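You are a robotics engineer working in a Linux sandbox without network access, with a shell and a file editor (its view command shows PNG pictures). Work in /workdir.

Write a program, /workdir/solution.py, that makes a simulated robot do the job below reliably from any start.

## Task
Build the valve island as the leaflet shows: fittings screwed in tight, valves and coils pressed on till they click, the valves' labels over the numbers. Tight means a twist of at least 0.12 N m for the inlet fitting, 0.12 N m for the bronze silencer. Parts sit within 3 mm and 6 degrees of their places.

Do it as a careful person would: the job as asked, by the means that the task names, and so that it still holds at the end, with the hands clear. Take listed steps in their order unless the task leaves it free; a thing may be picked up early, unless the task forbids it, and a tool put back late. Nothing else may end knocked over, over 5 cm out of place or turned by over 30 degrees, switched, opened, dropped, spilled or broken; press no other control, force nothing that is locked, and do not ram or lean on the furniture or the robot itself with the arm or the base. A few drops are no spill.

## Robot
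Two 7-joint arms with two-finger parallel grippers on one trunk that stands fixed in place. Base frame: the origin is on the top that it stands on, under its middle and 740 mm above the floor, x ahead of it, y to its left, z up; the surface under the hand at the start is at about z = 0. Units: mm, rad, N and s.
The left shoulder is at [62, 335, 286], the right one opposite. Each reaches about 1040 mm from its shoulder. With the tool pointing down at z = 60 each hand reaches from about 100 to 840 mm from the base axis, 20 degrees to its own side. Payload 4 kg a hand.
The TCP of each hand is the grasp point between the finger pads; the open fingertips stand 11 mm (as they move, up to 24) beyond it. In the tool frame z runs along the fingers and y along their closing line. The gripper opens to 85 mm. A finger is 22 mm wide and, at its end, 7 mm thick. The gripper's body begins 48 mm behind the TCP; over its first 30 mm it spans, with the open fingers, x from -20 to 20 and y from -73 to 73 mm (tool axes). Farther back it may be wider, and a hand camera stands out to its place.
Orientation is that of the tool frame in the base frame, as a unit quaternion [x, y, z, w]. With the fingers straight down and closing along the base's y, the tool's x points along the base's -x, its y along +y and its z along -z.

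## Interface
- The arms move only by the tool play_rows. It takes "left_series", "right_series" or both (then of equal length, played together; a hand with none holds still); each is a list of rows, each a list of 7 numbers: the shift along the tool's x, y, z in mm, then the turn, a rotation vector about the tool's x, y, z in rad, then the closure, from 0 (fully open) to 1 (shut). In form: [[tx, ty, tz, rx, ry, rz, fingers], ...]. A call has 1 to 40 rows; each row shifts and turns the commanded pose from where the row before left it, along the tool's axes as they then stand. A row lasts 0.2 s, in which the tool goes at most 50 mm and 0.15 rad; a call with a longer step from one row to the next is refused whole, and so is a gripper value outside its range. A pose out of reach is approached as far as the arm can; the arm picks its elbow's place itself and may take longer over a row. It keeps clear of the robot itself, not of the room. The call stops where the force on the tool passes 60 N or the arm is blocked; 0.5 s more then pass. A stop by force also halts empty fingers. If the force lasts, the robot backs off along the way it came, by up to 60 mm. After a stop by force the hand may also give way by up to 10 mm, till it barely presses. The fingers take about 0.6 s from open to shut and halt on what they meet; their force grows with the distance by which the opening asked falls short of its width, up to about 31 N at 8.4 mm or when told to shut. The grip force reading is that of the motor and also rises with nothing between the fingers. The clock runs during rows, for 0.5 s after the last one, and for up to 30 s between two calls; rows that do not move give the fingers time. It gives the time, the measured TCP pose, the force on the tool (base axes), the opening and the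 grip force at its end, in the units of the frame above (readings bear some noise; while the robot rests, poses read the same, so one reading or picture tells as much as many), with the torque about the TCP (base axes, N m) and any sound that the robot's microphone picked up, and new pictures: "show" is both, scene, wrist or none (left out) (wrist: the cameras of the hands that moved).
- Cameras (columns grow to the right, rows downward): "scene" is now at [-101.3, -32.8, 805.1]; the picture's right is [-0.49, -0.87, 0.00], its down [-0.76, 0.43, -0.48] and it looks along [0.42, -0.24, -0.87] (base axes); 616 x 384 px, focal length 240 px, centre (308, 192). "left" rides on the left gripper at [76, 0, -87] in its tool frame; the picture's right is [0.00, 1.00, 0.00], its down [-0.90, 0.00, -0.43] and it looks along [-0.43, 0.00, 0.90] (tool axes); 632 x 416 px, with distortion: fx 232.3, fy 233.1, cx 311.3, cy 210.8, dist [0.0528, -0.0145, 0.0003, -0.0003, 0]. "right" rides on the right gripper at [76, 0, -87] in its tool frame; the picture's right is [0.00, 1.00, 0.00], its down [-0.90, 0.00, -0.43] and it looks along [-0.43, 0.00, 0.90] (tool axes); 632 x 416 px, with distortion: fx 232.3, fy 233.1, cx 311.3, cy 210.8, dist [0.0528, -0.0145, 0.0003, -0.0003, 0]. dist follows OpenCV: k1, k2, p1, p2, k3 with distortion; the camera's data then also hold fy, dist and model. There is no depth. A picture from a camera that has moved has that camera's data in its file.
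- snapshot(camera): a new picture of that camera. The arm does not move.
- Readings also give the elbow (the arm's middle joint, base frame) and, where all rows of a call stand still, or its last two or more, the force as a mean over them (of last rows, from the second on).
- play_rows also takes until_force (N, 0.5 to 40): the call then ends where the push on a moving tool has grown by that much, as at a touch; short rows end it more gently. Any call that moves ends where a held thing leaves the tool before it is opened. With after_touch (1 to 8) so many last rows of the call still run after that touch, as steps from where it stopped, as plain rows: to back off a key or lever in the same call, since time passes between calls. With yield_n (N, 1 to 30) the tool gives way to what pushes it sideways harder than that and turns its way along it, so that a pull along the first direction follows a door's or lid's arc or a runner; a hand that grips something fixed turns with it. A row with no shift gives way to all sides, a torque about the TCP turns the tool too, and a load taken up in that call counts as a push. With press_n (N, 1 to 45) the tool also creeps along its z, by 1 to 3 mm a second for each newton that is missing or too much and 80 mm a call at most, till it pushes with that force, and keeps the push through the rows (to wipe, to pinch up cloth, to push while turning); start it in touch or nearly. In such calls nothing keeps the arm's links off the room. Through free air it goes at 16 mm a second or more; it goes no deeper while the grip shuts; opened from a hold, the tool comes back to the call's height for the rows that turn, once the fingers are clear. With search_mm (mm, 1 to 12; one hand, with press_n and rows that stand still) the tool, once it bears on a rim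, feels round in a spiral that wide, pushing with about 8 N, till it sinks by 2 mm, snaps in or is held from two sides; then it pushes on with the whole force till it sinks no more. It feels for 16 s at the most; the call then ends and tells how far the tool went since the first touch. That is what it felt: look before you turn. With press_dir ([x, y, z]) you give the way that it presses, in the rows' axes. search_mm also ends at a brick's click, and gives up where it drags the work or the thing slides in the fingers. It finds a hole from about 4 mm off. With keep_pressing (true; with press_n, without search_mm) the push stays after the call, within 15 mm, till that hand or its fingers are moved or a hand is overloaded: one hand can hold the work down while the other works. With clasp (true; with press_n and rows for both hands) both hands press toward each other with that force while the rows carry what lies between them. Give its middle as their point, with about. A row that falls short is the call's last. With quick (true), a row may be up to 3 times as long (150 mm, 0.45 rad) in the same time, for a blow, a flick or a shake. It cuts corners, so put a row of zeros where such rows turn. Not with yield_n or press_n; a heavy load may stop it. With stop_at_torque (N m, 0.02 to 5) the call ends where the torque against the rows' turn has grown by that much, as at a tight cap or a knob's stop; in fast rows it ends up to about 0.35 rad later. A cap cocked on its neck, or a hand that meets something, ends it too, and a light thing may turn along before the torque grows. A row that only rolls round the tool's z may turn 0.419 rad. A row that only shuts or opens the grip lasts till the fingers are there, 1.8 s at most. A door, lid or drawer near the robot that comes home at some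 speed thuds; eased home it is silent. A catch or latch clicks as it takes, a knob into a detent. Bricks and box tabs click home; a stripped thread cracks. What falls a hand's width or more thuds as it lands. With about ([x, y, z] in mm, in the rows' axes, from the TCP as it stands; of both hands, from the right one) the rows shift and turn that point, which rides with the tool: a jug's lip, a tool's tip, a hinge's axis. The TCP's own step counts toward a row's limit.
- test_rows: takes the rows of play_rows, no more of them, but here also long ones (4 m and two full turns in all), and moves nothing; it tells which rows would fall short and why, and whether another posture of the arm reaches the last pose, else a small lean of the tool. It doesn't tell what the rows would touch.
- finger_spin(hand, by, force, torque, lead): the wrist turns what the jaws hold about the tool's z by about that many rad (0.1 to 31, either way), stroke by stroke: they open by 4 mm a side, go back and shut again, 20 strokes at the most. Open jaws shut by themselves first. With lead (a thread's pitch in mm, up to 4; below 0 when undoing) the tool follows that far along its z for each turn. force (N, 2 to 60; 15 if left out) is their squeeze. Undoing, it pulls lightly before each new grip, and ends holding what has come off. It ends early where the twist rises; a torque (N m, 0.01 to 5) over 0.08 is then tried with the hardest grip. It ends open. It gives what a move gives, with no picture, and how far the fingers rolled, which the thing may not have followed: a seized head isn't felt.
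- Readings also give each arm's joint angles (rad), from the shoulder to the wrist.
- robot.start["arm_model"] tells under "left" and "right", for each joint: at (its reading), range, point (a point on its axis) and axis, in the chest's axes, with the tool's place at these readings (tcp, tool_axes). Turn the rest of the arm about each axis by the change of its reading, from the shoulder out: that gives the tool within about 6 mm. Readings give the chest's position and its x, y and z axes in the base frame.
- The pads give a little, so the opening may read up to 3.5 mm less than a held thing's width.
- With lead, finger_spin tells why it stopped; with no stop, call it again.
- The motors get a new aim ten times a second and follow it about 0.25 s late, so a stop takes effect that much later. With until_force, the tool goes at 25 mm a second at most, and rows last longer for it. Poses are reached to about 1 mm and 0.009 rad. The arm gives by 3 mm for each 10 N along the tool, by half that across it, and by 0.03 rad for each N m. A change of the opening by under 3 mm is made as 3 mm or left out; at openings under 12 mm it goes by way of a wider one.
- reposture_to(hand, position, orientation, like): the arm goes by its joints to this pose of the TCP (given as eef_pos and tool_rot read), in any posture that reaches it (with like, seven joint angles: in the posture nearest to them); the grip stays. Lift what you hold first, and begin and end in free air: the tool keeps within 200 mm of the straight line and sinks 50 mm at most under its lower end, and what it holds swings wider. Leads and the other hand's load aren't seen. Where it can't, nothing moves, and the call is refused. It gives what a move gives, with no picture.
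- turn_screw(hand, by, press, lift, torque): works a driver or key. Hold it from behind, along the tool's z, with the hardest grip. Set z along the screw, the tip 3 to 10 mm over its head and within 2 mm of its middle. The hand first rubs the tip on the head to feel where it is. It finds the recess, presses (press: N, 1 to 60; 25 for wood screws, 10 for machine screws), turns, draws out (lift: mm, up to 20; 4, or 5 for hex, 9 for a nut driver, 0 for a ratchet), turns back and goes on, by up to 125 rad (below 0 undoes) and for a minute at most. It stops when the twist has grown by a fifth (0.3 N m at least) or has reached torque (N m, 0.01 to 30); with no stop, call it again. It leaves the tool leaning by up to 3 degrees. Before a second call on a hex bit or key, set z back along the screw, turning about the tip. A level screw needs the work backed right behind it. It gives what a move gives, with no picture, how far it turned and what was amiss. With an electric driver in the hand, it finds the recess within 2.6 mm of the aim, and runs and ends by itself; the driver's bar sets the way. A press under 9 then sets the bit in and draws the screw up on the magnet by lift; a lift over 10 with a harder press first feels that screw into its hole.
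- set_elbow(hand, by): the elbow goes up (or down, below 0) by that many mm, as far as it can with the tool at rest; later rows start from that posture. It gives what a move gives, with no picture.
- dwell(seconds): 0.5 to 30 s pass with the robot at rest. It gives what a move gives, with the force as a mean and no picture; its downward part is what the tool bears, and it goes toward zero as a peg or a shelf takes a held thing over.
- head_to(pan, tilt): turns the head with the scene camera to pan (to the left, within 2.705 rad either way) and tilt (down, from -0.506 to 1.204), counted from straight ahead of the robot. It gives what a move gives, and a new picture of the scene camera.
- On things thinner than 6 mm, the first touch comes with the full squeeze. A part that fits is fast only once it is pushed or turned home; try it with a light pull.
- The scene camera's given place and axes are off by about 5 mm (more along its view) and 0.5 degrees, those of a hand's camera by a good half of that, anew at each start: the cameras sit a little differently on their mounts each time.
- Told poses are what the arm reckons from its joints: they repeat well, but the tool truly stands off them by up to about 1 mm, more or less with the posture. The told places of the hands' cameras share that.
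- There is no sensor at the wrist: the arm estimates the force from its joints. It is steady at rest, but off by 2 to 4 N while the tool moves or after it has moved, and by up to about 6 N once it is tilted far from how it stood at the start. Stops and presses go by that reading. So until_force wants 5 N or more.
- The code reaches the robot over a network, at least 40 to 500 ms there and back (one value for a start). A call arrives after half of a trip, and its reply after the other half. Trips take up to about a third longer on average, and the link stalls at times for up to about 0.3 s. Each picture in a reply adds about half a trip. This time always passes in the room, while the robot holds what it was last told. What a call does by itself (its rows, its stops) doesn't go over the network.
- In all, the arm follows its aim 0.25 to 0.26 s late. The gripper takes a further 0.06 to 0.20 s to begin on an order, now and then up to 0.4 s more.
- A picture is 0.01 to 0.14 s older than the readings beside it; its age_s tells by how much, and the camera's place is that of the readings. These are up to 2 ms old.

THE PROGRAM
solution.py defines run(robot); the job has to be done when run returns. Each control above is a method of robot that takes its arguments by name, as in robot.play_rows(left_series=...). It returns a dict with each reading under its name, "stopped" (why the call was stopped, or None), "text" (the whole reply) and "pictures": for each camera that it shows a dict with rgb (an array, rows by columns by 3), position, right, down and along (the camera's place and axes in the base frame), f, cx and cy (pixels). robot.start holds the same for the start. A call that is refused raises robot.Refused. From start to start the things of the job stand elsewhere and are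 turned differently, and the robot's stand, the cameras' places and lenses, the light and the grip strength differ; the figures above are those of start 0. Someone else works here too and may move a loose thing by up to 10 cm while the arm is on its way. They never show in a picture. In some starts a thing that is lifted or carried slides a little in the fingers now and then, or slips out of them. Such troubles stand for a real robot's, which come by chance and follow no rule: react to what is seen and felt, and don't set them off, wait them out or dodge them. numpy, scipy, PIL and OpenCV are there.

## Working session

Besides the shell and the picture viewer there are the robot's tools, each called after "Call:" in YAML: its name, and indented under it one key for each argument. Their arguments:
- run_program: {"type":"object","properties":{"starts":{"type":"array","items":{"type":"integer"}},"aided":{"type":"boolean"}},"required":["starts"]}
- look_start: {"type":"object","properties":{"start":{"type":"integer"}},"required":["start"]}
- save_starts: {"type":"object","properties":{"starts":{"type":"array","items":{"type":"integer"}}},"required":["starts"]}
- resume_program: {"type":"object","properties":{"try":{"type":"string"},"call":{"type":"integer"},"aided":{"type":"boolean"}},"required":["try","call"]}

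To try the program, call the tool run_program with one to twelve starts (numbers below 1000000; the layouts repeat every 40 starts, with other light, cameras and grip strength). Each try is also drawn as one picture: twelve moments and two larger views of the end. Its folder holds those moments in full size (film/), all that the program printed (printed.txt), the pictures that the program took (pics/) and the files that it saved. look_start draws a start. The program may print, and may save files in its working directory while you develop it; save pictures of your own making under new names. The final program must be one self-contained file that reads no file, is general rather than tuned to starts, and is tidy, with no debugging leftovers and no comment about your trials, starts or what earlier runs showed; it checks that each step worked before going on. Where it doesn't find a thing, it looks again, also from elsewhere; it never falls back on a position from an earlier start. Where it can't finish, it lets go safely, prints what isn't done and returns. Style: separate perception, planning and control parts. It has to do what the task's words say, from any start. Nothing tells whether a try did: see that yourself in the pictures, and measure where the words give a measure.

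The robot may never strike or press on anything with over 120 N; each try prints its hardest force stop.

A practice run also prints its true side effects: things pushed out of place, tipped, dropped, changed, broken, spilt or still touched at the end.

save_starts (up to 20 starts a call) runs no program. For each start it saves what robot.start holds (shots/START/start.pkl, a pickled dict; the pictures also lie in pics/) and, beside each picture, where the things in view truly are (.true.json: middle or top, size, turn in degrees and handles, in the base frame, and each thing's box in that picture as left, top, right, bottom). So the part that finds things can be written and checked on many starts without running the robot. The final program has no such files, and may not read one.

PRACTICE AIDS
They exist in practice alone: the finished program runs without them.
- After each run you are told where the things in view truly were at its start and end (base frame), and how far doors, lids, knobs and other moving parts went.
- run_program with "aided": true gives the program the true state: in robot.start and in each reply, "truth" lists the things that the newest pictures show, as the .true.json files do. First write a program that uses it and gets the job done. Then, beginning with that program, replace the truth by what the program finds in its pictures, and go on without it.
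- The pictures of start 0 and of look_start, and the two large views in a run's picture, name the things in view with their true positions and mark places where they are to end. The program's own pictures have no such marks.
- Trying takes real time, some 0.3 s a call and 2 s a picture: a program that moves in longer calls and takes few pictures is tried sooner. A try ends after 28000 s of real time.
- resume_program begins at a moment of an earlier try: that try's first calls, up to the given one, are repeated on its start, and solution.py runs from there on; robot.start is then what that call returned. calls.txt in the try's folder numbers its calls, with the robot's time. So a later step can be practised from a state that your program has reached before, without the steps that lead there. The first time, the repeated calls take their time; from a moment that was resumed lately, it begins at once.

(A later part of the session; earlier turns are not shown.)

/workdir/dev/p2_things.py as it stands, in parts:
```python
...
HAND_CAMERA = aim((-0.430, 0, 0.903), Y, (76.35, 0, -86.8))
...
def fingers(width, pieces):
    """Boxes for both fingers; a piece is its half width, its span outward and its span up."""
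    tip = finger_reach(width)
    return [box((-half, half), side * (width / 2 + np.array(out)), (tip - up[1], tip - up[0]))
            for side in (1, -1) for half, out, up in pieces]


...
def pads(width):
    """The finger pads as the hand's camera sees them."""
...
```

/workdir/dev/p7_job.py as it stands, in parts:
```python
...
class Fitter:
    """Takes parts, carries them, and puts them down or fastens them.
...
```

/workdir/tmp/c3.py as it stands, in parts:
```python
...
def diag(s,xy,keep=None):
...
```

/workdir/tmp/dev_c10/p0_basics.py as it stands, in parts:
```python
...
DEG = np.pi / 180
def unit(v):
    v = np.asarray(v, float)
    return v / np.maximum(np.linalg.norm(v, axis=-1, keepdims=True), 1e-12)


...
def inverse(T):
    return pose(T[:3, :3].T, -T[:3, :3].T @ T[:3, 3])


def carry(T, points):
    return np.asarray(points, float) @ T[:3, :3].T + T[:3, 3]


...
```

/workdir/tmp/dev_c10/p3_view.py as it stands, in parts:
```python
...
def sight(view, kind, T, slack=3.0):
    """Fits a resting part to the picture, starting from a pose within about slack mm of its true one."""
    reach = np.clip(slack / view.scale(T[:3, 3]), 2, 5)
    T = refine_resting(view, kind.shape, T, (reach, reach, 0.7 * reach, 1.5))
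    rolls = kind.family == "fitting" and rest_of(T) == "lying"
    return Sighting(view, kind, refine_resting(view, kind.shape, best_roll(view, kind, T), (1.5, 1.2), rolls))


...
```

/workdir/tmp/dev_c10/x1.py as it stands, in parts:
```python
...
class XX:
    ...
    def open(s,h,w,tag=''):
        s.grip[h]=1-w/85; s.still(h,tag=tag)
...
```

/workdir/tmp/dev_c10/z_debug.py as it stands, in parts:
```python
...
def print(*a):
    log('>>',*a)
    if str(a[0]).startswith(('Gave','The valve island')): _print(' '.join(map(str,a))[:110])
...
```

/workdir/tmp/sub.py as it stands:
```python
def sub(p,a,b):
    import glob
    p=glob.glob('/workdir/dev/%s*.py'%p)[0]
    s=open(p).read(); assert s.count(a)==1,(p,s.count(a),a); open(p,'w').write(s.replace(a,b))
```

```bash
cd /workdir && sed 's/N=0.09\*/N=0.01*/' tmp/m3.py > tmp/m3b.py && python3 tmp/m3b.py | tail -11 && cat dev/p6*.py dev/p7*.py
```

```text
 [ -3.22  -3.5   -2.7    2.3   -0.26  14.     1.    -4.2    0.   127.     3.9 ]]
1 2.2 100 mean 0.12 rms 0.54 max [1.17 1.31 1.51 1.65 1.69]
1 2.2 4 mean 0.03 rms 0.49 max [1.08 1.1  1.31 1.36 1.41]
1 2.2 3 mean -0.02 rms 0.47 max [1.07 1.09 1.09 1.14 1.34]
1 2.2 2 mean -0.13 rms 0.46 max [1.21 1.27 1.33 1.36 1.37]
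1 3 3 mean -0.04 rms 0.47 max [1.12 1.12 1.17 1.19 1.57]
1 4 3 mean -0.06 rms 0.49 max [1.15 1.16 1.19 1.24 1.71]
1 4 100 mean 0.10 rms 0.59 max [1.38 1.41 1.42 1.88 2.01]
1 1.5 100 mean 0.13 rms 0.59 max [1.56 1.6  1.84 1.88 2.51]
0.7 2.2 2 mean -0.06 rms 0.47 max [1.12 1.13 1.15 1.22 1.58]
now 0.8764021953879452
# ======================================================================================
# Control
# ======================================================================================

class Setback(Exception):
    """A step did not go as planned; the job goes on from what is then seen."""


class Refusal(Setback):
    """The robot refused a call and did not move."""


class Stuck(Exception):
    """The job cannot be finished."""


class Rig:
    """The robot's controls, with its newest readings and the poses last asked of its hands."""

    def __init__(self, robot):
        self.robot, self.state, self.sounds = robot, robot.start, []
        chest = pose(np.array(self.state["chest axes"]).T, self.state["chest position"])
        self.arms = {hand: Arm(self.state["arm_model"][hand], chest) for hand in HANDS}
        self.aims = {hand: self.tool(hand) for hand in HANDS}
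        self.closures = dict.fromkeys(HANDS, 0.0)

    def tool(self, hand):
        return pose(Rotation.from_quat(self.state[hand + "_tool_rot"]).as_matrix(), self.state[hand + "_eef_pos"])

    def height(self, hand):
        return self.state[hand + "_eef_pos"][2]

    def joints(self, hand):
        return np.array(self.state[hand + "_joint angles"])

    def width(self, hand):
        return float(np.clip(self.state[hand + "_width"], 0, FULL_OPENING))

    def holds(self, hand):
        return self.width(hand) > 4 and self.closures[hand] == 1

    def clicked(self):
        return any(word in str(sound) for sound in self.sounds for word in ("snap", "click"))

    def call(self, control, **arguments):
        try:
            reply = getattr(self.robot, control)(**arguments)
        except self.robot.Refused as refusal:
            raise Refusal(f"{control} was refused: {refusal}") from None
        self.state = {**self.state, "stopped": None, **reply}
        self.sounds += [reply["heard"]] if "heard" in reply else []
        return reply

    def picture(self, camera):
        return self.call("snapshot", camera=camera)["pictures"][camera]

    def turn_head(self, pan):
        return self.call("head_to", pan=pan, tilt=self.state["head pan, tilt"][1])["pictures"]["scene"]

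    def arrive(self, hand, goal):
        """Notes where the hand is now aimed; returns whether that is the goal."""
        tool = self.tool(hand)
        there = not self.state["stopped"] and distance(tool, goal) < 5 and angle_between(tool, goal) < 0.04
        self.aims[hand] = goal if there else tool
        return there

    def slide(self, hand, goal, step=40.0, **options):
        """Moves the tool straight towards a pose, by that many mm a row; returns whether it got there."""
        start = self.aims[hand]
        count = int(max(distance(start, goal) / step, angle_between(start, goal) / 0.12)) + 1
        way = [blend(start, goal, k / count) for k in range(count + 1)]
        rows = [[*(inverse(a) @ b)[:3, 3].tolist(), *rotation_between(a, b).tolist(), self.closures[hand]]
                for a, b in zip(way, way[1:])]
        for first in range(0, count, 40):
            self.call("play_rows", **{hand + "_series": rows[first:first + 40]}, **options)
            if not self.arrive(hand, way[min(first + 40, count)]):
                return False
        return True

    def glide(self, hand, goal, step=40.0, **options):
        """Moves the tool straight to a pose, with a second go if it fell short and nothing stopped it."""
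        for _ in range(2):
            if self.slide(hand, goal, step, **options):
                return
            if self.state["stopped"]:
                break
        raise Setback(f"the {hand} hand fell short: {self.state['stopped'] or 'out of reach'}")

    def feel(self, hand, goal, step=4.0):
        """Moves gently towards a pose until the hand bears on something; returns how far it fell short."""
        for _ in range(4):
            before = self.tool(hand)
            if self.slide(hand, goal, step, until_force=7) or distance(self.tool(hand), before) < 1.5:
                break
        return distance(self.tool(hand), goal)

    def stay(self, hand, count=1, **options):
        return self.call("play_rows", **{hand + "_series": [[0.0] * 6 + [self.closures[hand]]] * count}, **options)

    def grip(self, hand, opening):
        closure = 1 - min(opening / FULL_OPENING, 1.0)
        if closure != self.closures[hand]:
            self.closures[hand] = closure
            self.stay(hand)

    def swing(self, hand, start, goal, tool, insist):
        """Goes from posture to posture by the joints, in halves where the robot won't go in one.

        If it is to insist, it feels its way through short stretches that the robot refuses.
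        """
        tools = self.arms[hand].forward(np.linspace(start, goal, 13))[0]
        way, end = tools[:, :3, 3], tools[-1] if tool is None else tool
        stray = np.linalg.norm(way - np.linspace(way[0], way[-1], 13), axis=1).max()
        if stray < 130 and way[:, 2].min() > min(way[0, 2], way[-1, 2]) - 25:
            try:
                return self.reposture(hand, goal, end)
            except Refusal:
                if sweep(start, goal) < 1 and not insist:
                    raise
        if sweep(start, goal) < 0.35:
            return self.glide(hand, end, 5, until_force=15)
        self.swing(hand, start, (start + goal) / 2, None, insist)
        self.swing(hand, (start + goal) / 2, goal, tool, insist)

    def reposture(self, hand, goal, tool):
        self.call("reposture_to", hand=hand, position=tool[:3, 3].tolist(),
                  orientation=Rotation.from_matrix(tool[:3, :3]).as_quat().tolist(), like=goal.tolist())
        if not self.arrive(hand, tool) or np.abs(self.joints(hand) - goal)[[3, 5]].max() > 0.5:
            raise Setback(f"the {hand} arm did not reach its posture: {self.state['stopped']}")

    def follow(self, hand, route, tool, insist):
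        """Takes a hand along a route that ends at that tool pose."""
        rise, postures, drop = route
        if rise:
            self.glide(hand, raised(self.aims[hand], rise))
        for k in range(1, len(postures)):
            end = raised(tool, drop) if k == len(postures) - 1 else None
            self.swing(hand, postures[k - 1], postures[k], end, insist)
        if drop:
            self.glide(hand, tool, 25)

    def probe(self, hand):
        """Feels round for the hole under the held thing and pushes it in lightly; returns whether it felt one.

        A search that runs out of time leaves the arm strained, so it is then aimed at where it is.
        """
        reply = self.stay(hand, 6, press_n=10, press_dir=(-self.aims[hand][2, :3]).tolist(), search_mm=4)
        self.aims[hand] = self.tool(hand)
        if not reply["stopped"]:
            with suppress(Refusal):
                self.reposture(hand, self.joints(hand), self.tool(hand))
        return "sank" in (reply["stopped"] or "")

    def press(self, hand, pushes):
        """Pushes straight down until something clicks, then eases off; returns whether it clicked.

        Each push is a force and a level offset to which the hand strains meanwhile.
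        """
        axes, strained = self.aims[hand][:3, :3], np.zeros(3)

        def push(force, offset):
            count = int(np.ceil(np.linalg.norm(offset - strained) / 0.75))
            steps = [(offset - strained) @ axes / max(count, 1)] * count + [np.zeros(3)] * max(2, 6 - count)
            rows = [[*step.tolist(), 0.0, 0.0, 0.0, self.closures[hand]] for step in steps]
            self.call("play_rows", **{hand + "_series": rows}, press_n=force, press_dir=(-axes[2]).tolist())
            return offset

        for force, offset in pushes:
            strained = push(force, offset)
            if self.clicked() or self.state["stopped"]:
                break
        push(3, np.zeros(3))
        self.aims[hand] = self.tool(hand)
        return self.clicked()

    def screw(self, hand, angle, torque, pitch):
        """Turns the held thing along its thread by up to that angle, for as long as the fingers get on.

        Returns how far they turned and whether the torque was reached.
        """
        way, turned = float(np.sign(angle)), 0.0
        while True:
            reply = self.call("finger_spin", hand=hand, by=way * min(abs(angle) - turned, 31), force=25,
                              torque=torque, lead=way * pitch)
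            self.aims[hand], self.closures[hand] = self.tool(hand), 1 - self.width(hand) / FULL_OPENING
            rolled, is_tight = abs(reply.get("fingers rolled", 0)), "torque asked for" in (reply["stopped"] or "")
            turned += rolled
            if is_tight or rolled < 1 or turned > abs(angle) - 1:
                return turned, is_tight


# ======================================================================================
# The job
# ======================================================================================

class Pilot:
    """Gets the arms about, one at a time."""

    def __init__(self, rig, bench):
        self.rig, self.bench, self.busy = rig, bench, None

    def planner(self):
        return Planner(self.rig.arms, self.bench, {hand: self.rig.joints(hand) for hand in HANDS}, self.busy)

    def drive(self, trip):
        """Makes a trip, with more room or by feel if the robot refuses the way, and with less room if there is none."""
        for margin, insist in ((MARGIN, False), (50, False), (MARGIN, True), (LEAST_MARGIN, True)):
            route = self.planner().route(trip, margin)
            if route:
                with suppress(Refusal):
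                    return self.rig.follow(trip.hand, route, trip.tool, insist)
        raise Setback(f"no way was found for the {trip.hand} arm")

    def park(self, hand):
        self.drive(self.planner().parking(hand))

    def travel(self, trip):
        if self.busy not in (None, trip.hand):
            self.park(self.busy)
        self.busy = trip.hand
        self.drive(trip)


class Scout:
    """Takes pictures where they are wanted and keeps the bench up to date."""

    def __init__(self, rig, bench, pilot):
        self.rig, self.bench, self.pilot, self.scene_mat = rig, bench, pilot, None
        self.cameras = {hand: HandCamera() for hand in HANDS}
        for hand in HANDS:
            self.cameras[hand].learn(rig.state["pictures"][hand], rig.width(hand))

    def robot_outline(self, looking=None):
        """The robot's shapes, but for the hand that is looking."""
        return self.bench.robot_body + [link for hand, arm in self.rig.arms.items() for link
                                        in arm.outline(self.rig.joints(hand), 12)[:3 if hand == looking else None]]

    def scene_view(self, picture):
        view = View(picture, told_camera(picture), self.robot_outline(), self.bench.things(), self.scene_mat)
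        self.scene_mat = view.mat
        self.bench.carve(view)
        return view

    def glance(self):
        """Sees from the head whether anything big has been moved."""
        self.scene_view(self.rig.picture("scene"))

    def hand_view(self, hand):
        """A new picture from a hand, and that hand's pose as it was taken."""
        picture, camera, width = self.rig.picture(hand), self.cameras[hand], self.rig.width(hand)
        camera.learn(picture, width)
        tool = told_camera(picture) @ inverse(HAND_CAMERA)
        tool[:3, 3] = self.rig.tool(hand)[:3, 3]
        robot = [(hand_outline(round(width)), tool)] + self.robot_outline(hand)
        view = View(picture, tool @ camera.place, robot, self.bench.things(), camera.mat)
        camera.mat = view.mat
        return view, tool

    def view_after(self, trip):
        if not trip:
            raise Setback("no place was found to look from")
        self.pilot.travel(trip)
        self.rig.grip(trip.hand, FULL_OPENING)
        return self.hand_view(trip.hand)[0]

    def look(self, target, far, **wishes):
        return self.view_after(self.pilot.planner().look(target, far, **wishes))

    def find_manifold(self):
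        """Clears the head's view, finds the manifold roughly from there and exactly from a hand."""
        bench = self.bench
        self.scene_view(self.rig.state["pictures"]["scene"])
        for hand in HANDS:
            self.pilot.park(hand)
        self.pilot.busy = "right"
        for pan in (self.rig.state["head pan, tilt"][0], 0.0, 0.6, -0.6):
            rough, score = find_block(self.scene_view(self.rig.turn_head(pan)), MANIFOLD, (300, 0), 550)
            if score < 0.4:
                continue
            bench.manifold, target, sides = rough, carry(rough, DECK * Z), []
            self.scene_view(self.rig.turn_head(bearing(target + 300 * X)))
            for _ in range(3):
                view = self.look(target, 250, shun=sides)
                sides.append(unit(view.eye - target))
                fitted, support = fit_block(view, MANIFOLD, find_block(view, MANIFOLD, target, 30)[0])
                if support > 0.45:
                    bench.manifold = fitted
                    return bench.absorb(view)
            bench.manifold = None
        raise Setback("the manifold was not found")

    def scan(self, area, far, done):
        """Looks at an area of the bench, from the manifold outward, until done or all of it is seen."""
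        bench, wanted, failures = self.bench, far / 182, 0
        nearness = np.exp(-np.linalg.norm(CELLS - bench.manifold[:3, 3], axis=-1) / 250)
        for _ in range(30):
            unseen = np.float32(area() & (bench.sharpness > wanted))
            if done() or unseen.sum() < 4 or failures > 5:
                return
            worth = cv2.GaussianBlur(unseen, (0, 0), 0.025 * far) * unseen * nearness
            target = CELLS[np.unravel_index(worth.argmax(), MAP_SIZE)]
            try:
                bench.absorb(self.look(target + 10 * Z, far))
            except Setback:
                failures += 1
            bench.sharpness[around(target, 50) & (bench.sharpness > wanted)] = wanted

    def survey(self):
        """Looks wherever something unknown lies, until the rack and all the parts are known."""
        bench = self.bench

        def done():
            return bench.rack is not None and not bench.missing() and not bench.unsure()

        for area, far in ((bench.sighted_strays, 300), (bench.sighted_strays, 200), (bench.unexplained, 300)):
            self.scan(area, far, done)

    def search_near(self, kind):
        """Looks for a missing part where something unknown lies, then from two sides where it may hide."""
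        bench, missing = self.bench, self.bench.missing().count(kind)

        def found():
            return bench.missing().count(kind) < max(missing, 1)

        for area in (bench.sighted_strays, bench.unexplained):
            self.scan(area, 300, found)
        for place in bench.hiding_places():
            with suppress(Setback):
                views = []
                while len(views) < 2 and not found():
                    views.append(self.look(place, 220, shun=[unit(view.eye - place) for view in views]))
                    bench.absorb(views[-1])
                if not found():
                    bench.discover_fallen(views, kind, place)

    def search(self, kind):
        """Looks everywhere, and more than once, until a loose part of a kind is known."""
        bench = self.bench
        for _ in range(2):
            self.search_near(kind)
            for area, far in ((bench.strays, 200), (bench.searched_area, 300), (bench.searched_area, 200)):
                self.scan(area, far, lambda: bench.loose(kind))
            if bench.loose(kind):
                return
            bench.sharpness[:] = np.inf
            self.glance()
        raise Stuck(f"no {kind.name} was found")

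    def read_label(self, part):
        """Looks at whichever end of a valve is easier to see."""
        planner = self.pilot.planner()
        trips = [planner.look(carry(part.pose, (41 * end, 0, 17)), 170, facing=end * part.pose[:3, 0])
                 for end in (-1, 1)]
        part.label_looks += 1
        self.bench.absorb(self.view_after(min(filter(None, trips), default=None,
                                              key=lambda trip: planner.effort(trip.hand, trip.posture))))


ENTRY = {"valve": PIN_HEIGHT, "coil": STEM_TOP - VALVE_TOP, "fitting": THREAD}
PRESS_FORCES = {"valve": (27, 34), "coil": (18, 27, 35)}
STRAINS = {"valve": [(0, 0), (0, 4), (0, -4), (0, 8), (0, -8), (6, 0), (-6, 0)], "coil": [(0, 0)]}
TORQUE, PITCH = 0.2, 1.5
LEAST_TURN, MOST_TURN, FINAL_TURN = 12.0, 36.0, 0.15
ATTEMPTS = 24


class Fitter:
    """Takes parts, carries them, and puts them down or fastens them.

    screwed tells for each port how far its fitting has been turned since it was set there.
    """

    def __init__(self, rig, bench, pilot, scout):
        self.rig, self.bench, self.pilot, self.scout = rig, bench, pilot, scout
        self.screwed = Counter()

    def check_hold(self, part):
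        if not self.rig.holds(part.hand):
            raise Setback(f"the {part.kind.name} has left the fingers")
        if self.rig.width(part.hand) < part.grasp.width - PAD_GIVE:
            part.grasp = narrowed(part, self.rig.width(part.hand))

    def take(self, part, transfer):
        """Grips a part after a last look at it."""
        hand, grasp, rig, bench = transfer.hand, transfer.grasp, self.rig, self.bench
        planned, opening = grasp_frame(part.kind, part.pose) @ grasp.tool, grasp.width + grasp.gap
        rig.grip(hand, opening)
        self.pilot.travel(Trip(hand, planned @ shift(z=-HOVER), transfer.pick_postures[1], hand_points(opening), None))
        part.scale = np.inf
        if part not in bench.absorb(self.scout.hand_view(hand)[0]):
            bench.forget(part)
            raise Setback(f"the {part.kind.name} is not where it was")
        frame = grasp_frame(part.kind, part.pose)
        tool = frame @ grasp.tool
        if (distance(tool, planned) > 15 or angle_between(tool, planned) > 0.3
                or not self.pilot.planner().admits(part, hand, grasp, frame, transfer.pick_postures, grasp.gap)):
            raise Setback(f"the {part.kind.name} wants another grasp")
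        rig.glide(hand, tool @ shift(z=-48))
        if rig.feel(hand, tool) > 3:
            raise Setback(f"the fingers met something by the {part.kind.name}")
        rig.grip(hand, 0)
        if abs(rig.width(hand) - grasp.width) > PAD_GIVE:
            bench.forget(part)
            raise Setback(f"the fingers missed the {part.kind.name}")
        offset = carry(inverse(tool), rig.tool(hand)[:3, 3]) * (1, 0, 1)
        part.hand, part.grasp = hand, grasp._replace(tool=grasp.tool @ shift(*offset))

    def lift(self, part):
        self.bench.lift(part)
        self.rig.glide(part.hand, raised(self.rig.aims[part.hand], HOVER), 20)

    def deliver(self, part, stages):
        """Carries the held part as far through the stages as can be, and puts it there."""
        hand, kind = part.hand, part.kind
        for _ in range(4):
            transfer = self.pilot.planner().delivery(part, stages)
            if not transfer:
                break
            self.pilot.travel(Trip(hand, raised(transfer.place @ part.grasp.tool, HOVER), transfer.put_postures[2],
                                   load_points(kind, part.grasp), part))
            self.check_hold(part)
            part.pose = self.rig.tool(hand) @ inverse(part.grasp.tool)
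            view, tool = self.scout.hand_view(hand)
            part.pose = locate_in_hand(view, kind, tool, part.grasp)
            turned = part.read_label(view)
            part.grasp = regrasped(part, tool)
            self.bench.absorb(view)
            transfer = transfer._replace(grasp=part.grasp)
            if not turned and (part.grasp.fits or not transfer.seat) and self.pilot.planner().has_room(part, transfer):
                return self.put(part, self.exact_place(view, transfer), transfer.seat)
        raise Setback(f"no place was found for the {kind.name}")

    def exact_place(self, view, transfer):
        bench = self.bench
        if transfer.seat:
            return locate_seat(view, bench, MANIFOLD) @ inverse(bench.manifold) @ transfer.place
        if in_rack(transfer.place):
            return locate_seat(view, bench, RACK) @ inverse(bench.rack) @ transfer.place
        return transfer.place

    def put(self, part, place, seat):
        if seat:
            self.screwed[seat.name] = 0
        self.set_down(part, place, ENTRY[part.kind.family] if seat or in_rack(place) else 0.0)
        self.leave(part, place, seat)

    def set_down(self, part, place, entry):
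        """Lowers the held part until it bears on something; entry is how far it has to go into or over a mate."""
        hand, rig, tool = part.hand, self.rig, place @ part.grasp.tool
        rig.glide(hand, raised(tool, HOVER - 12))
        rig.glide(hand, raised(tool, entry + 14), 15)
        rig.sounds.clear()
        if rig.feel(hand, raised(tool, -2)) < 1.2:
            rig.feel(hand, raised(tool, -8), 1.5)
        self.check_hold(part)
        home, allowance = (place @ part.grasp.tool)[2, 3], entry + 9
        if entry and part.kind.family != "valve":
            is_in = rig.height(hand) - home < (2 if in_rack(place) else entry - 2.5) or rig.probe(hand)
            allowance = entry + (1 if is_in else -1.5)
        if rig.height(hand) - home > allowance:
            raise Setback(f"the {part.kind.name} did not get down to its place")

    def leave(self, part, place, seat):
        """Fastens the held part if it is at its seat, lets go and looks."""
        hand, kind = part.hand, part.kind
        if seat and (self.screw_in(part, seat) if kind.family == "fitting" else self.press_on(part)):
            part.seat, place = seat, self.bench.manifold @ seat.place
        self.let_go(part, place)
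        is_there = part in self.bench.absorb(self.scout.hand_view(hand)[0])
        if seat and not part.seat:
            raise Setback(f"the {kind.name} is not tight yet")
        if not seat and not is_there:
            raise Setback(f"the {kind.name} does not sit as it was put")

    def press_on(self, part):
        """Presses the held part home, straining to and fro if need be, until it clicks."""
        family = part.kind.family
        pushes = product(PRESS_FORCES[family], [self.bench.manifold[:3, :2] @ strain for strain in STRAINS[family]])
        if not self.rig.press(part.hand, pushes):
            raise Setback(f"the {part.kind.name} did not click")
        return True

    def screw_in(self, part, seat):
        """Centres the hand on the fitting that it holds in its port and turns it; returns whether it is tight.

        A fitting that is tight too soon is cocked, and is screwed out again. The arm only
        estimates the twist, so a tight one is turned a little further.
        """
        hand, rig, tool = part.hand, self.rig, self.rig.tool(part.hand)
        rig.grip(hand, HEXAGON_WIDTH + NARROW_GAP)
        rig.glide(hand, screwing_pose(tool, tool @ inverse(part.grasp.tool)), 4)
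        turned, is_tight = rig.screw(hand, MOST_TURN, TORQUE, PITCH)
        self.screwed[seat.name] += turned
        if is_tight and self.screwed[seat.name] < LEAST_TURN:
            rig.screw(hand, -self.screwed.pop(seat.name) - 7, 2 * TORQUE, PITCH)
            return False
        if is_tight:
            rig.grip(hand, 0)
            rig.slide(hand, rig.aims[hand] @ turn(Z, FINAL_TURN))
        return is_tight

    def let_go(self, part, place):
        hand, rig = part.hand, self.rig
        rig.grip(hand, max(rig.width(hand), part.grasp.width + NARROW_GAP))
        part.hand, part.pose, part.scale = None, place, np.inf
        rig.glide(hand, rig.aims[hand] @ shift(z=-HOVER), 22)

    def recover(self):
        """After a setback: lifts a held part, or else gets the hand clear and looks."""
        rig, hand, part = self.rig, self.pilot.busy, self.bench.held()
        if part and rig.holds(hand):
            rig.slide(hand, raised(rig.aims[hand], max(130 - rig.height(hand), 0)), 5, until_force=25)
            if not rig.state["stopped"]:
                return
        if part:
            part.hand, part.pose = None, rig.tool(hand)
            self.bench.forget(part)
        if rig.closures[hand] == 1:
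            rig.grip(hand, rig.width(hand) + WIDE_GAP)
        if rig.height(hand) < 100:
            rig.slide(hand, rig.aims[hand] @ shift(z=-50), 20)
        self.bench.absorb(self.scout.hand_view(hand)[0])

    def put_away(self):
        """Sets a part that is still held down on the bench, or failing that on what is under it."""
        part = self.bench.held()
        if part:
            with suppress(Setback):
                self.deliver(part, self.pilot.planner().stages(part, None))
        if part and part.hand:
            self.rig.feel(part.hand, raised(self.rig.aims[part.hand], -self.rig.height(part.hand)))
            self.let_go(part, self.rig.tool(part.hand) @ inverse(part.grasp.tool))


class Job:
    """Looks, plans and moves in turn until every seat has its part."""

    def __init__(self, robot):
        self.rig = Rig(robot)
        self.bench = Bench([(MAST, np.eye(4))] + [(COLUMN, shift(*arm.foot)) for arm in self.rig.arms.values()])
        self.pilot = Pilot(self.rig, self.bench)
        self.scout = Scout(self.rig, self.bench, self.pilot)
        self.fitter = Fitter(self.rig, self.bench, self.pilot, self.scout)

    def move(self, errand):
        part, stages, transfer = errand
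        try:
            self.fitter.take(part, transfer)
            if in_port(part, transfer) and part.failures.total() % 3 < 2:
                return self.fitter.leave(part, part.pose, transfer.seat)
            self.fitter.lift(part)
            self.fitter.deliver(part, stages)
        except Setback:
            part.failures[transfer.hand, id(transfer.grasp)] += 1
            raise

    def advance(self, seat):
        """Brings a part a step nearer to a seat, or makes room for that."""
        bench, held = self.bench, self.bench.held()
        if held:
            held.failures["delivery"] += 1
            again = held.kind is seat.kind and held.failures["delivery"] % 2
            return self.fitter.deliver(held, self.pilot.planner().stages(held, seat if again else None))
        self.scout.glance()
        if not bench.loose(seat.kind):
            self.scout.search(seat.kind)
        while bench.lost:
            self.scout.search_near(bench.lost.pop())
        planner = self.pilot.planner()
        errand = planner.precaution(seat)
        if errand:
            return self.move(errand)
        parts = planner.candidates(seat, self.rig.tool(self.pilot.busy))
        for part in parts:
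            stages = planner.stages(part, seat)
            transfer = planner.transfer(part, stages)
            if transfer and transfer.seat and part.label < 0.9 and part.label_looks < 2:
                return self.scout.read_label(part)
            if transfer:
                return self.move(Errand(part, stages, transfer))
        errand = first_of(map(planner.clearing, parts))
        if errand:
            return self.move(errand)
        for part in parts[:1]:
            bench.absorb(self.scout.look(part.middle, 200))
        raise Setback(f"no {seat.kind.name} can be brought to its seat")

    def fill(self, seat):
        for _ in range(ATTEMPTS):
            try:
                self.advance(seat)
            except Setback as setback:
                print("Setback:", setback)
                with suppress(Setback):
                    self.fitter.recover()
            if self.bench.is_filled(seat):
                return print(f"The {seat.name} is fitted.")
        raise Stuck(f"too many setbacks with the {seat.name}")

    def build(self):
        self.scout.find_manifold()
        self.scout.survey()
        for seat in SEATS:
            self.fill(seat)

    def finish(self):
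        """Leaves the hands empty and clear of the work."""
        with suppress(Setback):
            self.fitter.put_away()
        with suppress(Setback):
            self.pilot.park(self.pilot.busy or "right")


def run(robot):
    job = Job(robot)
    try:
        job.build()
    except (Setback, Stuck) as reason:
        print("Gave up:", reason)
    job.finish()
    undone = [seat.name for seat in SEATS if not job.bench.is_filled(seat)]
    print("Not done: " + ", ".join(undone) if undone else "The valve island is built.")
```

```bash
cd /workdir && cp -r dev tmp/dev_c11 && python3 - <<'E'
import sys
sys.path.insert(0,'tmp')
from sub import sub
sub('p4','''def locate_in_hand(view, kind, tool, grasp):
    """A held part's pose, seeing whether it has slid or tipped between the pads.

    One picture tells little of a small part's distance, so its shift is put down to a slide
    along the fingers. A part counts as tipped only where that fits clearly better.
    """
''','''def likely_slide(measured, sight_line, depth_doubt):
    """The slide between the pads (tool x, z) that best explains a shift seen along a line of sight.

    One picture tells little of distance, and parts slide mostly along the fingers.
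    """
    slides = np.diag([1.0, 5.0])
    errors = 0.01 * np.eye(2) + depth_doubt ** 2 * np.outer(unit(sight_line), unit(sight_line))
    return slides @ np.linalg.solve(slides + errors, measured)


def locate_in_hand(view, kind, tool, grasp):
    """A held part's pose, seeing whether it has slid between the pads, or tipped where that fits clearly better."""
''')
sub('p4','''    if is_small:
        across = unit(np.cross(carry(inverse(tool), pivot[:3, 3]) - HAND_CAMERA[:3, 3], Y))
        likely = across * (1, 0, 5)
        x, _, z = likely * ((x, y, z) @ across) / (likely @ across)
''','''    if is_small or abs(tip) < DEG:
        sight_line = carry(inverse(tool), pivot[:3, 3]) - HAND_CAMERA[:3, 3]
        x, z = likely_slide((x, z), sight_line[::2], 100 if is_small else 3)
''')
E
grep -n "def unit" -A4 dev/p0*.py; ./build.sh debug; awk 'length>120' dev/p*.py | wc -l; cat dev/z_debug.py
```

```text
26:def unit(v):
27-    v = np.asarray(v, float)
28-    return v / np.maximum(np.linalg.norm(v, axis=-1, keepdims=True), 1e-12)
29-
30-
0


# ---- development only ----
import pickle, time, os
np.set_printoptions(precision=1,suppress=True,linewidth=200)
_START=int(os.getcwd().split('start')[-1]) if 'start' in os.getcwd() else 0
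_LOG=open('log.txt','w',buffering=1); _N=[0]; _JOB=[None]; _print=print
def log(*a): _print(*a,file=_LOG)
def print(*a):
    log('>>',*a)
    if str(a[0]).startswith(('Gave','The valve island')): _print(' '.join(map(str,a))[:110])
def _pp(T): return '%s z%s x%.0f'%(T[:3,3],np.round(T[:3,2],2).tolist(),bearing(T[:3,0])/DEG)
_call=Rig.call
def call(self,control,**k):
    h=k.get('hand') or k.get('camera') or ('left' if 'left_series' in k else 'right')
    try: r=_call(self,control,**k)
    except Refusal as e:
        log('  REFUSED',h,str(e)[:200],self.state[h+'_eef_pos'],self.joints(h).round(2).tolist(),np.round(k.get('position',0)).tolist(),np.round(k.get('like',0),2).tolist()); raise
    _N[0]+=1
    ex={a:b for a,b in r.items() if not a.startswith(('right joints','left joints','left_','right_','chest','head','time','text','stopped','pictures','truth','hardest','stops so'))}
    opt={a:b for a,b in k.items() if a in('until_force','press_n','search_mm','torque')}
    if control not in('snapshot','head_to') and h in HANDS: log(' ',_N[0],'%.0f'%r['time'],control[:4],h[0],np.array(r[h+'_eef_pos']),'w',r[h+'_width'],'F',r[h+'_contact_force'],*([opt] if opt else []),*([r['stopped'][:130]] if r['stopped'] else []),*([ex] if ex else []),*([r[h+'_joint angles'][6]] if control=='finger_spin' else []))
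    return r
Rig.call=call
def _dump(b): return dict(manifold=b.manifold,rack=b.rack,ceiling=b.ceiling.astype(np.uint16),bare=b.bare,seen=b.seen,sharp=b.sharpness.astype(np.float16),
        parts=[(p.kind.name,p.pose,p.seat and p.seat.name,p.hand,p.label,p.scale) for p in b.parts],merits=[p.merit for p in b.parts],grasp=b.held() and tuple(b.held().grasp))
_hv=Scout.hand_view
def hand_view(self,hand):
    v,tool=_hv(self,hand); st=self.rig.state; pic=dict(st['pictures'][hand]); pic['rgb']=cv2.imencode('.png',np.ascontiguousarray(pic['rgb'][...,:3]))[1]
    pickle.dump(dict(pic=pic,hand=hand,tool=tool,camera=v.camera,mat=v.known_mat,width=self.rig.width(hand),joints={h:self.rig.joints(h) for h in HANDS},truth=st.get('truth'),**_dump(self.bench)),open('v%04d.pkl'%_N[0],'wb'))
    log(' ',_N[0],'view',hand[0],v.eye,'cpu %.0f'%time.process_time())
    return v,tool
Scout.hand_view=hand_view
def _wrap(cls,name,before=None,after=None):
    f=getattr(cls,name)
    def g(*a,**k):
        if before: before(*a,**k)
        r=f(*a,**k)
        if after: after(r,*a,**k)
        return r
    setattr(cls,name,g)
_wrap(Fitter,'take',lambda j,p,t: log('TAKE',p.kind.name,_pp(p.pose),t.hand,'tool',_pp(grasp_frame(p.kind,p.pose)@t.grasp.tool),'w',t.grasp.width,t.grasp.gap,'->','seat' if t.seat else rest_of(t.place),t.place[:3,3],'label %.1f'%p.label,'cpu %.0f'%time.process_time()))
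_wrap(Fitter,'put',lambda j,p,pl,s: log('PUT',p.kind.name,_pp(pl),'tool',_pp(pl@p.grasp.tool),s and s.name))
_wrap(Bench,'discover',after=lambda r,b,v,d: (r or d) and log('    found',[(p.kind.name,rest_of(p.pose)[0],p.middle[:2].round().tolist(),round(float(p.merit),2)) for p in r],'doubted',[(p.kind.name,p.middle[:2].round().tolist()) for p in d]))
_wrap(Bench,'forget',lambda b,p: log('    forget',p.kind.name,p.middle))
_wrap(Fitter,'exact_place',after=lambda r,j,v,t: log('    place off',r[:3,3]-t.place[:3,3]))
_wrap(Scout,'survey',after=lambda r,s: (pickle.dump(_dump(s.bench),open('bench.pkl','wb')),log('SURVEY missing',[k.name for k in s.bench.missing()],'rack',s.bench.rack is not None,'t',s.rig.state['time'])))
_lih=locate_in_hand
def locate_in_hand(view,kind,tool,grasp):
    T=_lih(view,kind,tool,grasp); held=inverse(grasp.tool); H=inverse(tool)@T; m=kind.shape.middle; v=copy(view); v.robot,v.things=[(finger_outline(grasp.width),tool)],[]; s=Sighting(v,kind,T)
    log('    in hand',carry(H,m)-carry(held,m),'tip %.0f'%(np.arcsin(np.cross(held[:3,2],H[:3,2])[1])/DEG),'paint %.2f edge %.2f share %.2f'%(s.paint,s.edge,s.share)); return T
_wrap(Bench,'discover_fallen',after=lambda r,b,v,k,c: log('    FALLEN',k.name,c,[(_pp(p.pose),round(float(p.merit),2)) for p in b.loose(k) if p.middle[2]>16+10*(k.family=='valve')]))
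_wrap(Planner,'gets_hemmed_in',after=lambda r,P,p: r and log('    HEMMED',p.kind.name,p.middle))
_wrap(Scout,'search_near',lambda s,k: log('SEARCH',k.name))
if _START//1000==6:
    _rng=np.random.default_rng(_START); _dropped=set(); _put=Fitter.put
    def put(self,part,place,seat):
        if seat and seat.name not in _dropped and (part.kind is not COIL or _rng.random()<0.7):
            _dropped.add(seat.name); h=part.hand; d=_rng.normal(size=3)*(15,15,0)+(0,0,_rng.uniform(0,30))
            self.rig.glide(h,shift(*d)@self.rig.aims[h]); log('FORCED DROP',seat.name,d); self.rig.grip(h,45); self.rig.stay(h,8); self.rig.grip(h,0); self.check_hold(part)
        return _put(self,part,place,seat)
    Fitter.put=put
_wrap(Job,'__init__',after=lambda r,j,robot: _JOB.__setitem__(0,j))
_run=run
def run(robot):
    try: _run(robot)
    finally: log('END cpu %.0f'%time.process_time())
if _START//1000==1: SEATS[:]=[SEATS[k] for k in (3,4,9,10,11)]
if _START//1000==2: SEATS[:]=[SEATS[k] for k in (1,)]
if _START//1000==3 or _START//500==13: SEATS[:]=SEATS[3:]
if _START//1000==4: SEATS[:]=[]
if _START//500==12: SEATS[:]=SEATS[:7]
if _START//1000==6:
    _fill=Job.fill; ATTEMPTS=9
    def fill(self,seat):
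        if seat.kind is COIL and not any(p.seat and p.kind.stems and abs(p.seat.place[1,3]-seat.place[1,3])<1 for p in self.bench.parts): return
        try: _fill(self,seat)
        except Stuck as e: print('Gave up',seat.name,e)
    Job.fill=fill
    def search(self,kind):
        self.search_near(kind)
        if not self.bench.loose(kind): raise Stuck('not found')
    Scout.search=search


_si=Fitter.screw_in; _sc=Rig.screw
def _tw(rig,h,tag):
    r=rig.call('play_rows',**{h+'_series':[[0]*6+[rig.closures[h]]]*2},show='both'); c=rig.tool(h)[:3,3]
    log('TWIST',tag,r[h+'_moment'][2],r[h+'_grip_force'],'roll %.3f'%bearing(rig.tool(h)[:3,0]),[(t['name'][:6],t['yaw']) for t in r.get('truth',[]) if np.hypot(*(t['centre']-c)[:2])<8],r.get('heard'))
def screw_in(self,part,seat):
    ok=_si(self,part,seat); _tw(self.rig,part.hand,'after'); return ok
def screw(self,h,*a):
    r=_sc(self,h,*a); _tw(self,h,'before'); return r
Fitter.screw_in=screw_in; Rig.screw=screw
```

```bash
cd /workdir && python3 - <<'E'
import os,re,collections
d=collections.defaultdict(list)
for f in sorted(os.listdir('runs')):
    m=re.match(r'(\d+)_start(\d+)',f)
    if m and int(m.group(2))<1000: d[int(m.group(2))%40].append(int(m.group(1)))
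for k in range(40): print(k,d[k][-4:],end=' | ')
E
python3 - <<'E'
p='/workdir/dev/z_debug.py'
s=open(p).read()
s=s[:s.index('_si=Fitter.screw_in')].rstrip()+'\n'
open(p,'w').write(s)
E
./build.sh debug; df -h /workdir | tail -1
```

```text
0 [17, 26, 27, 28] | 1 [17, 26, 32, 33] | 2 [9, 16, 18] | 3 [15, 16, 18, 32] | 4 [17, 26, 27, 33] | 5 [17, 32, 33, 33] | 6 [32, 33] | 7 [26, 32, 33, 33] | 8 [27] | 9 [27] | 10 [27] | 11 [27] | 12 [17, 32] | 13 [17, 32] | 14 [33, 34, 35, 36] | 15 [17, 26, 32] | 16 [27, 28, 33] | 17 [21] | 18 [21] | 19 [21] | 20 [21] | 21 [21, 26] | 22 [21] | 23 [21] | 24 [21] | 25 [21] | 26 [17] | 27 [21, 26] | 28 [27] | 29 [28] | 30 [28, 32] | 31 [28, 32] | 32 [28] | 33 [28] | 34 [28, 32] | 35 [28] | 36 [26, 28, 33] | 37 [28] | 38 [28] | 39 [32, 33, 33] | /dev/vda        252G   11G   72G  13% /
```

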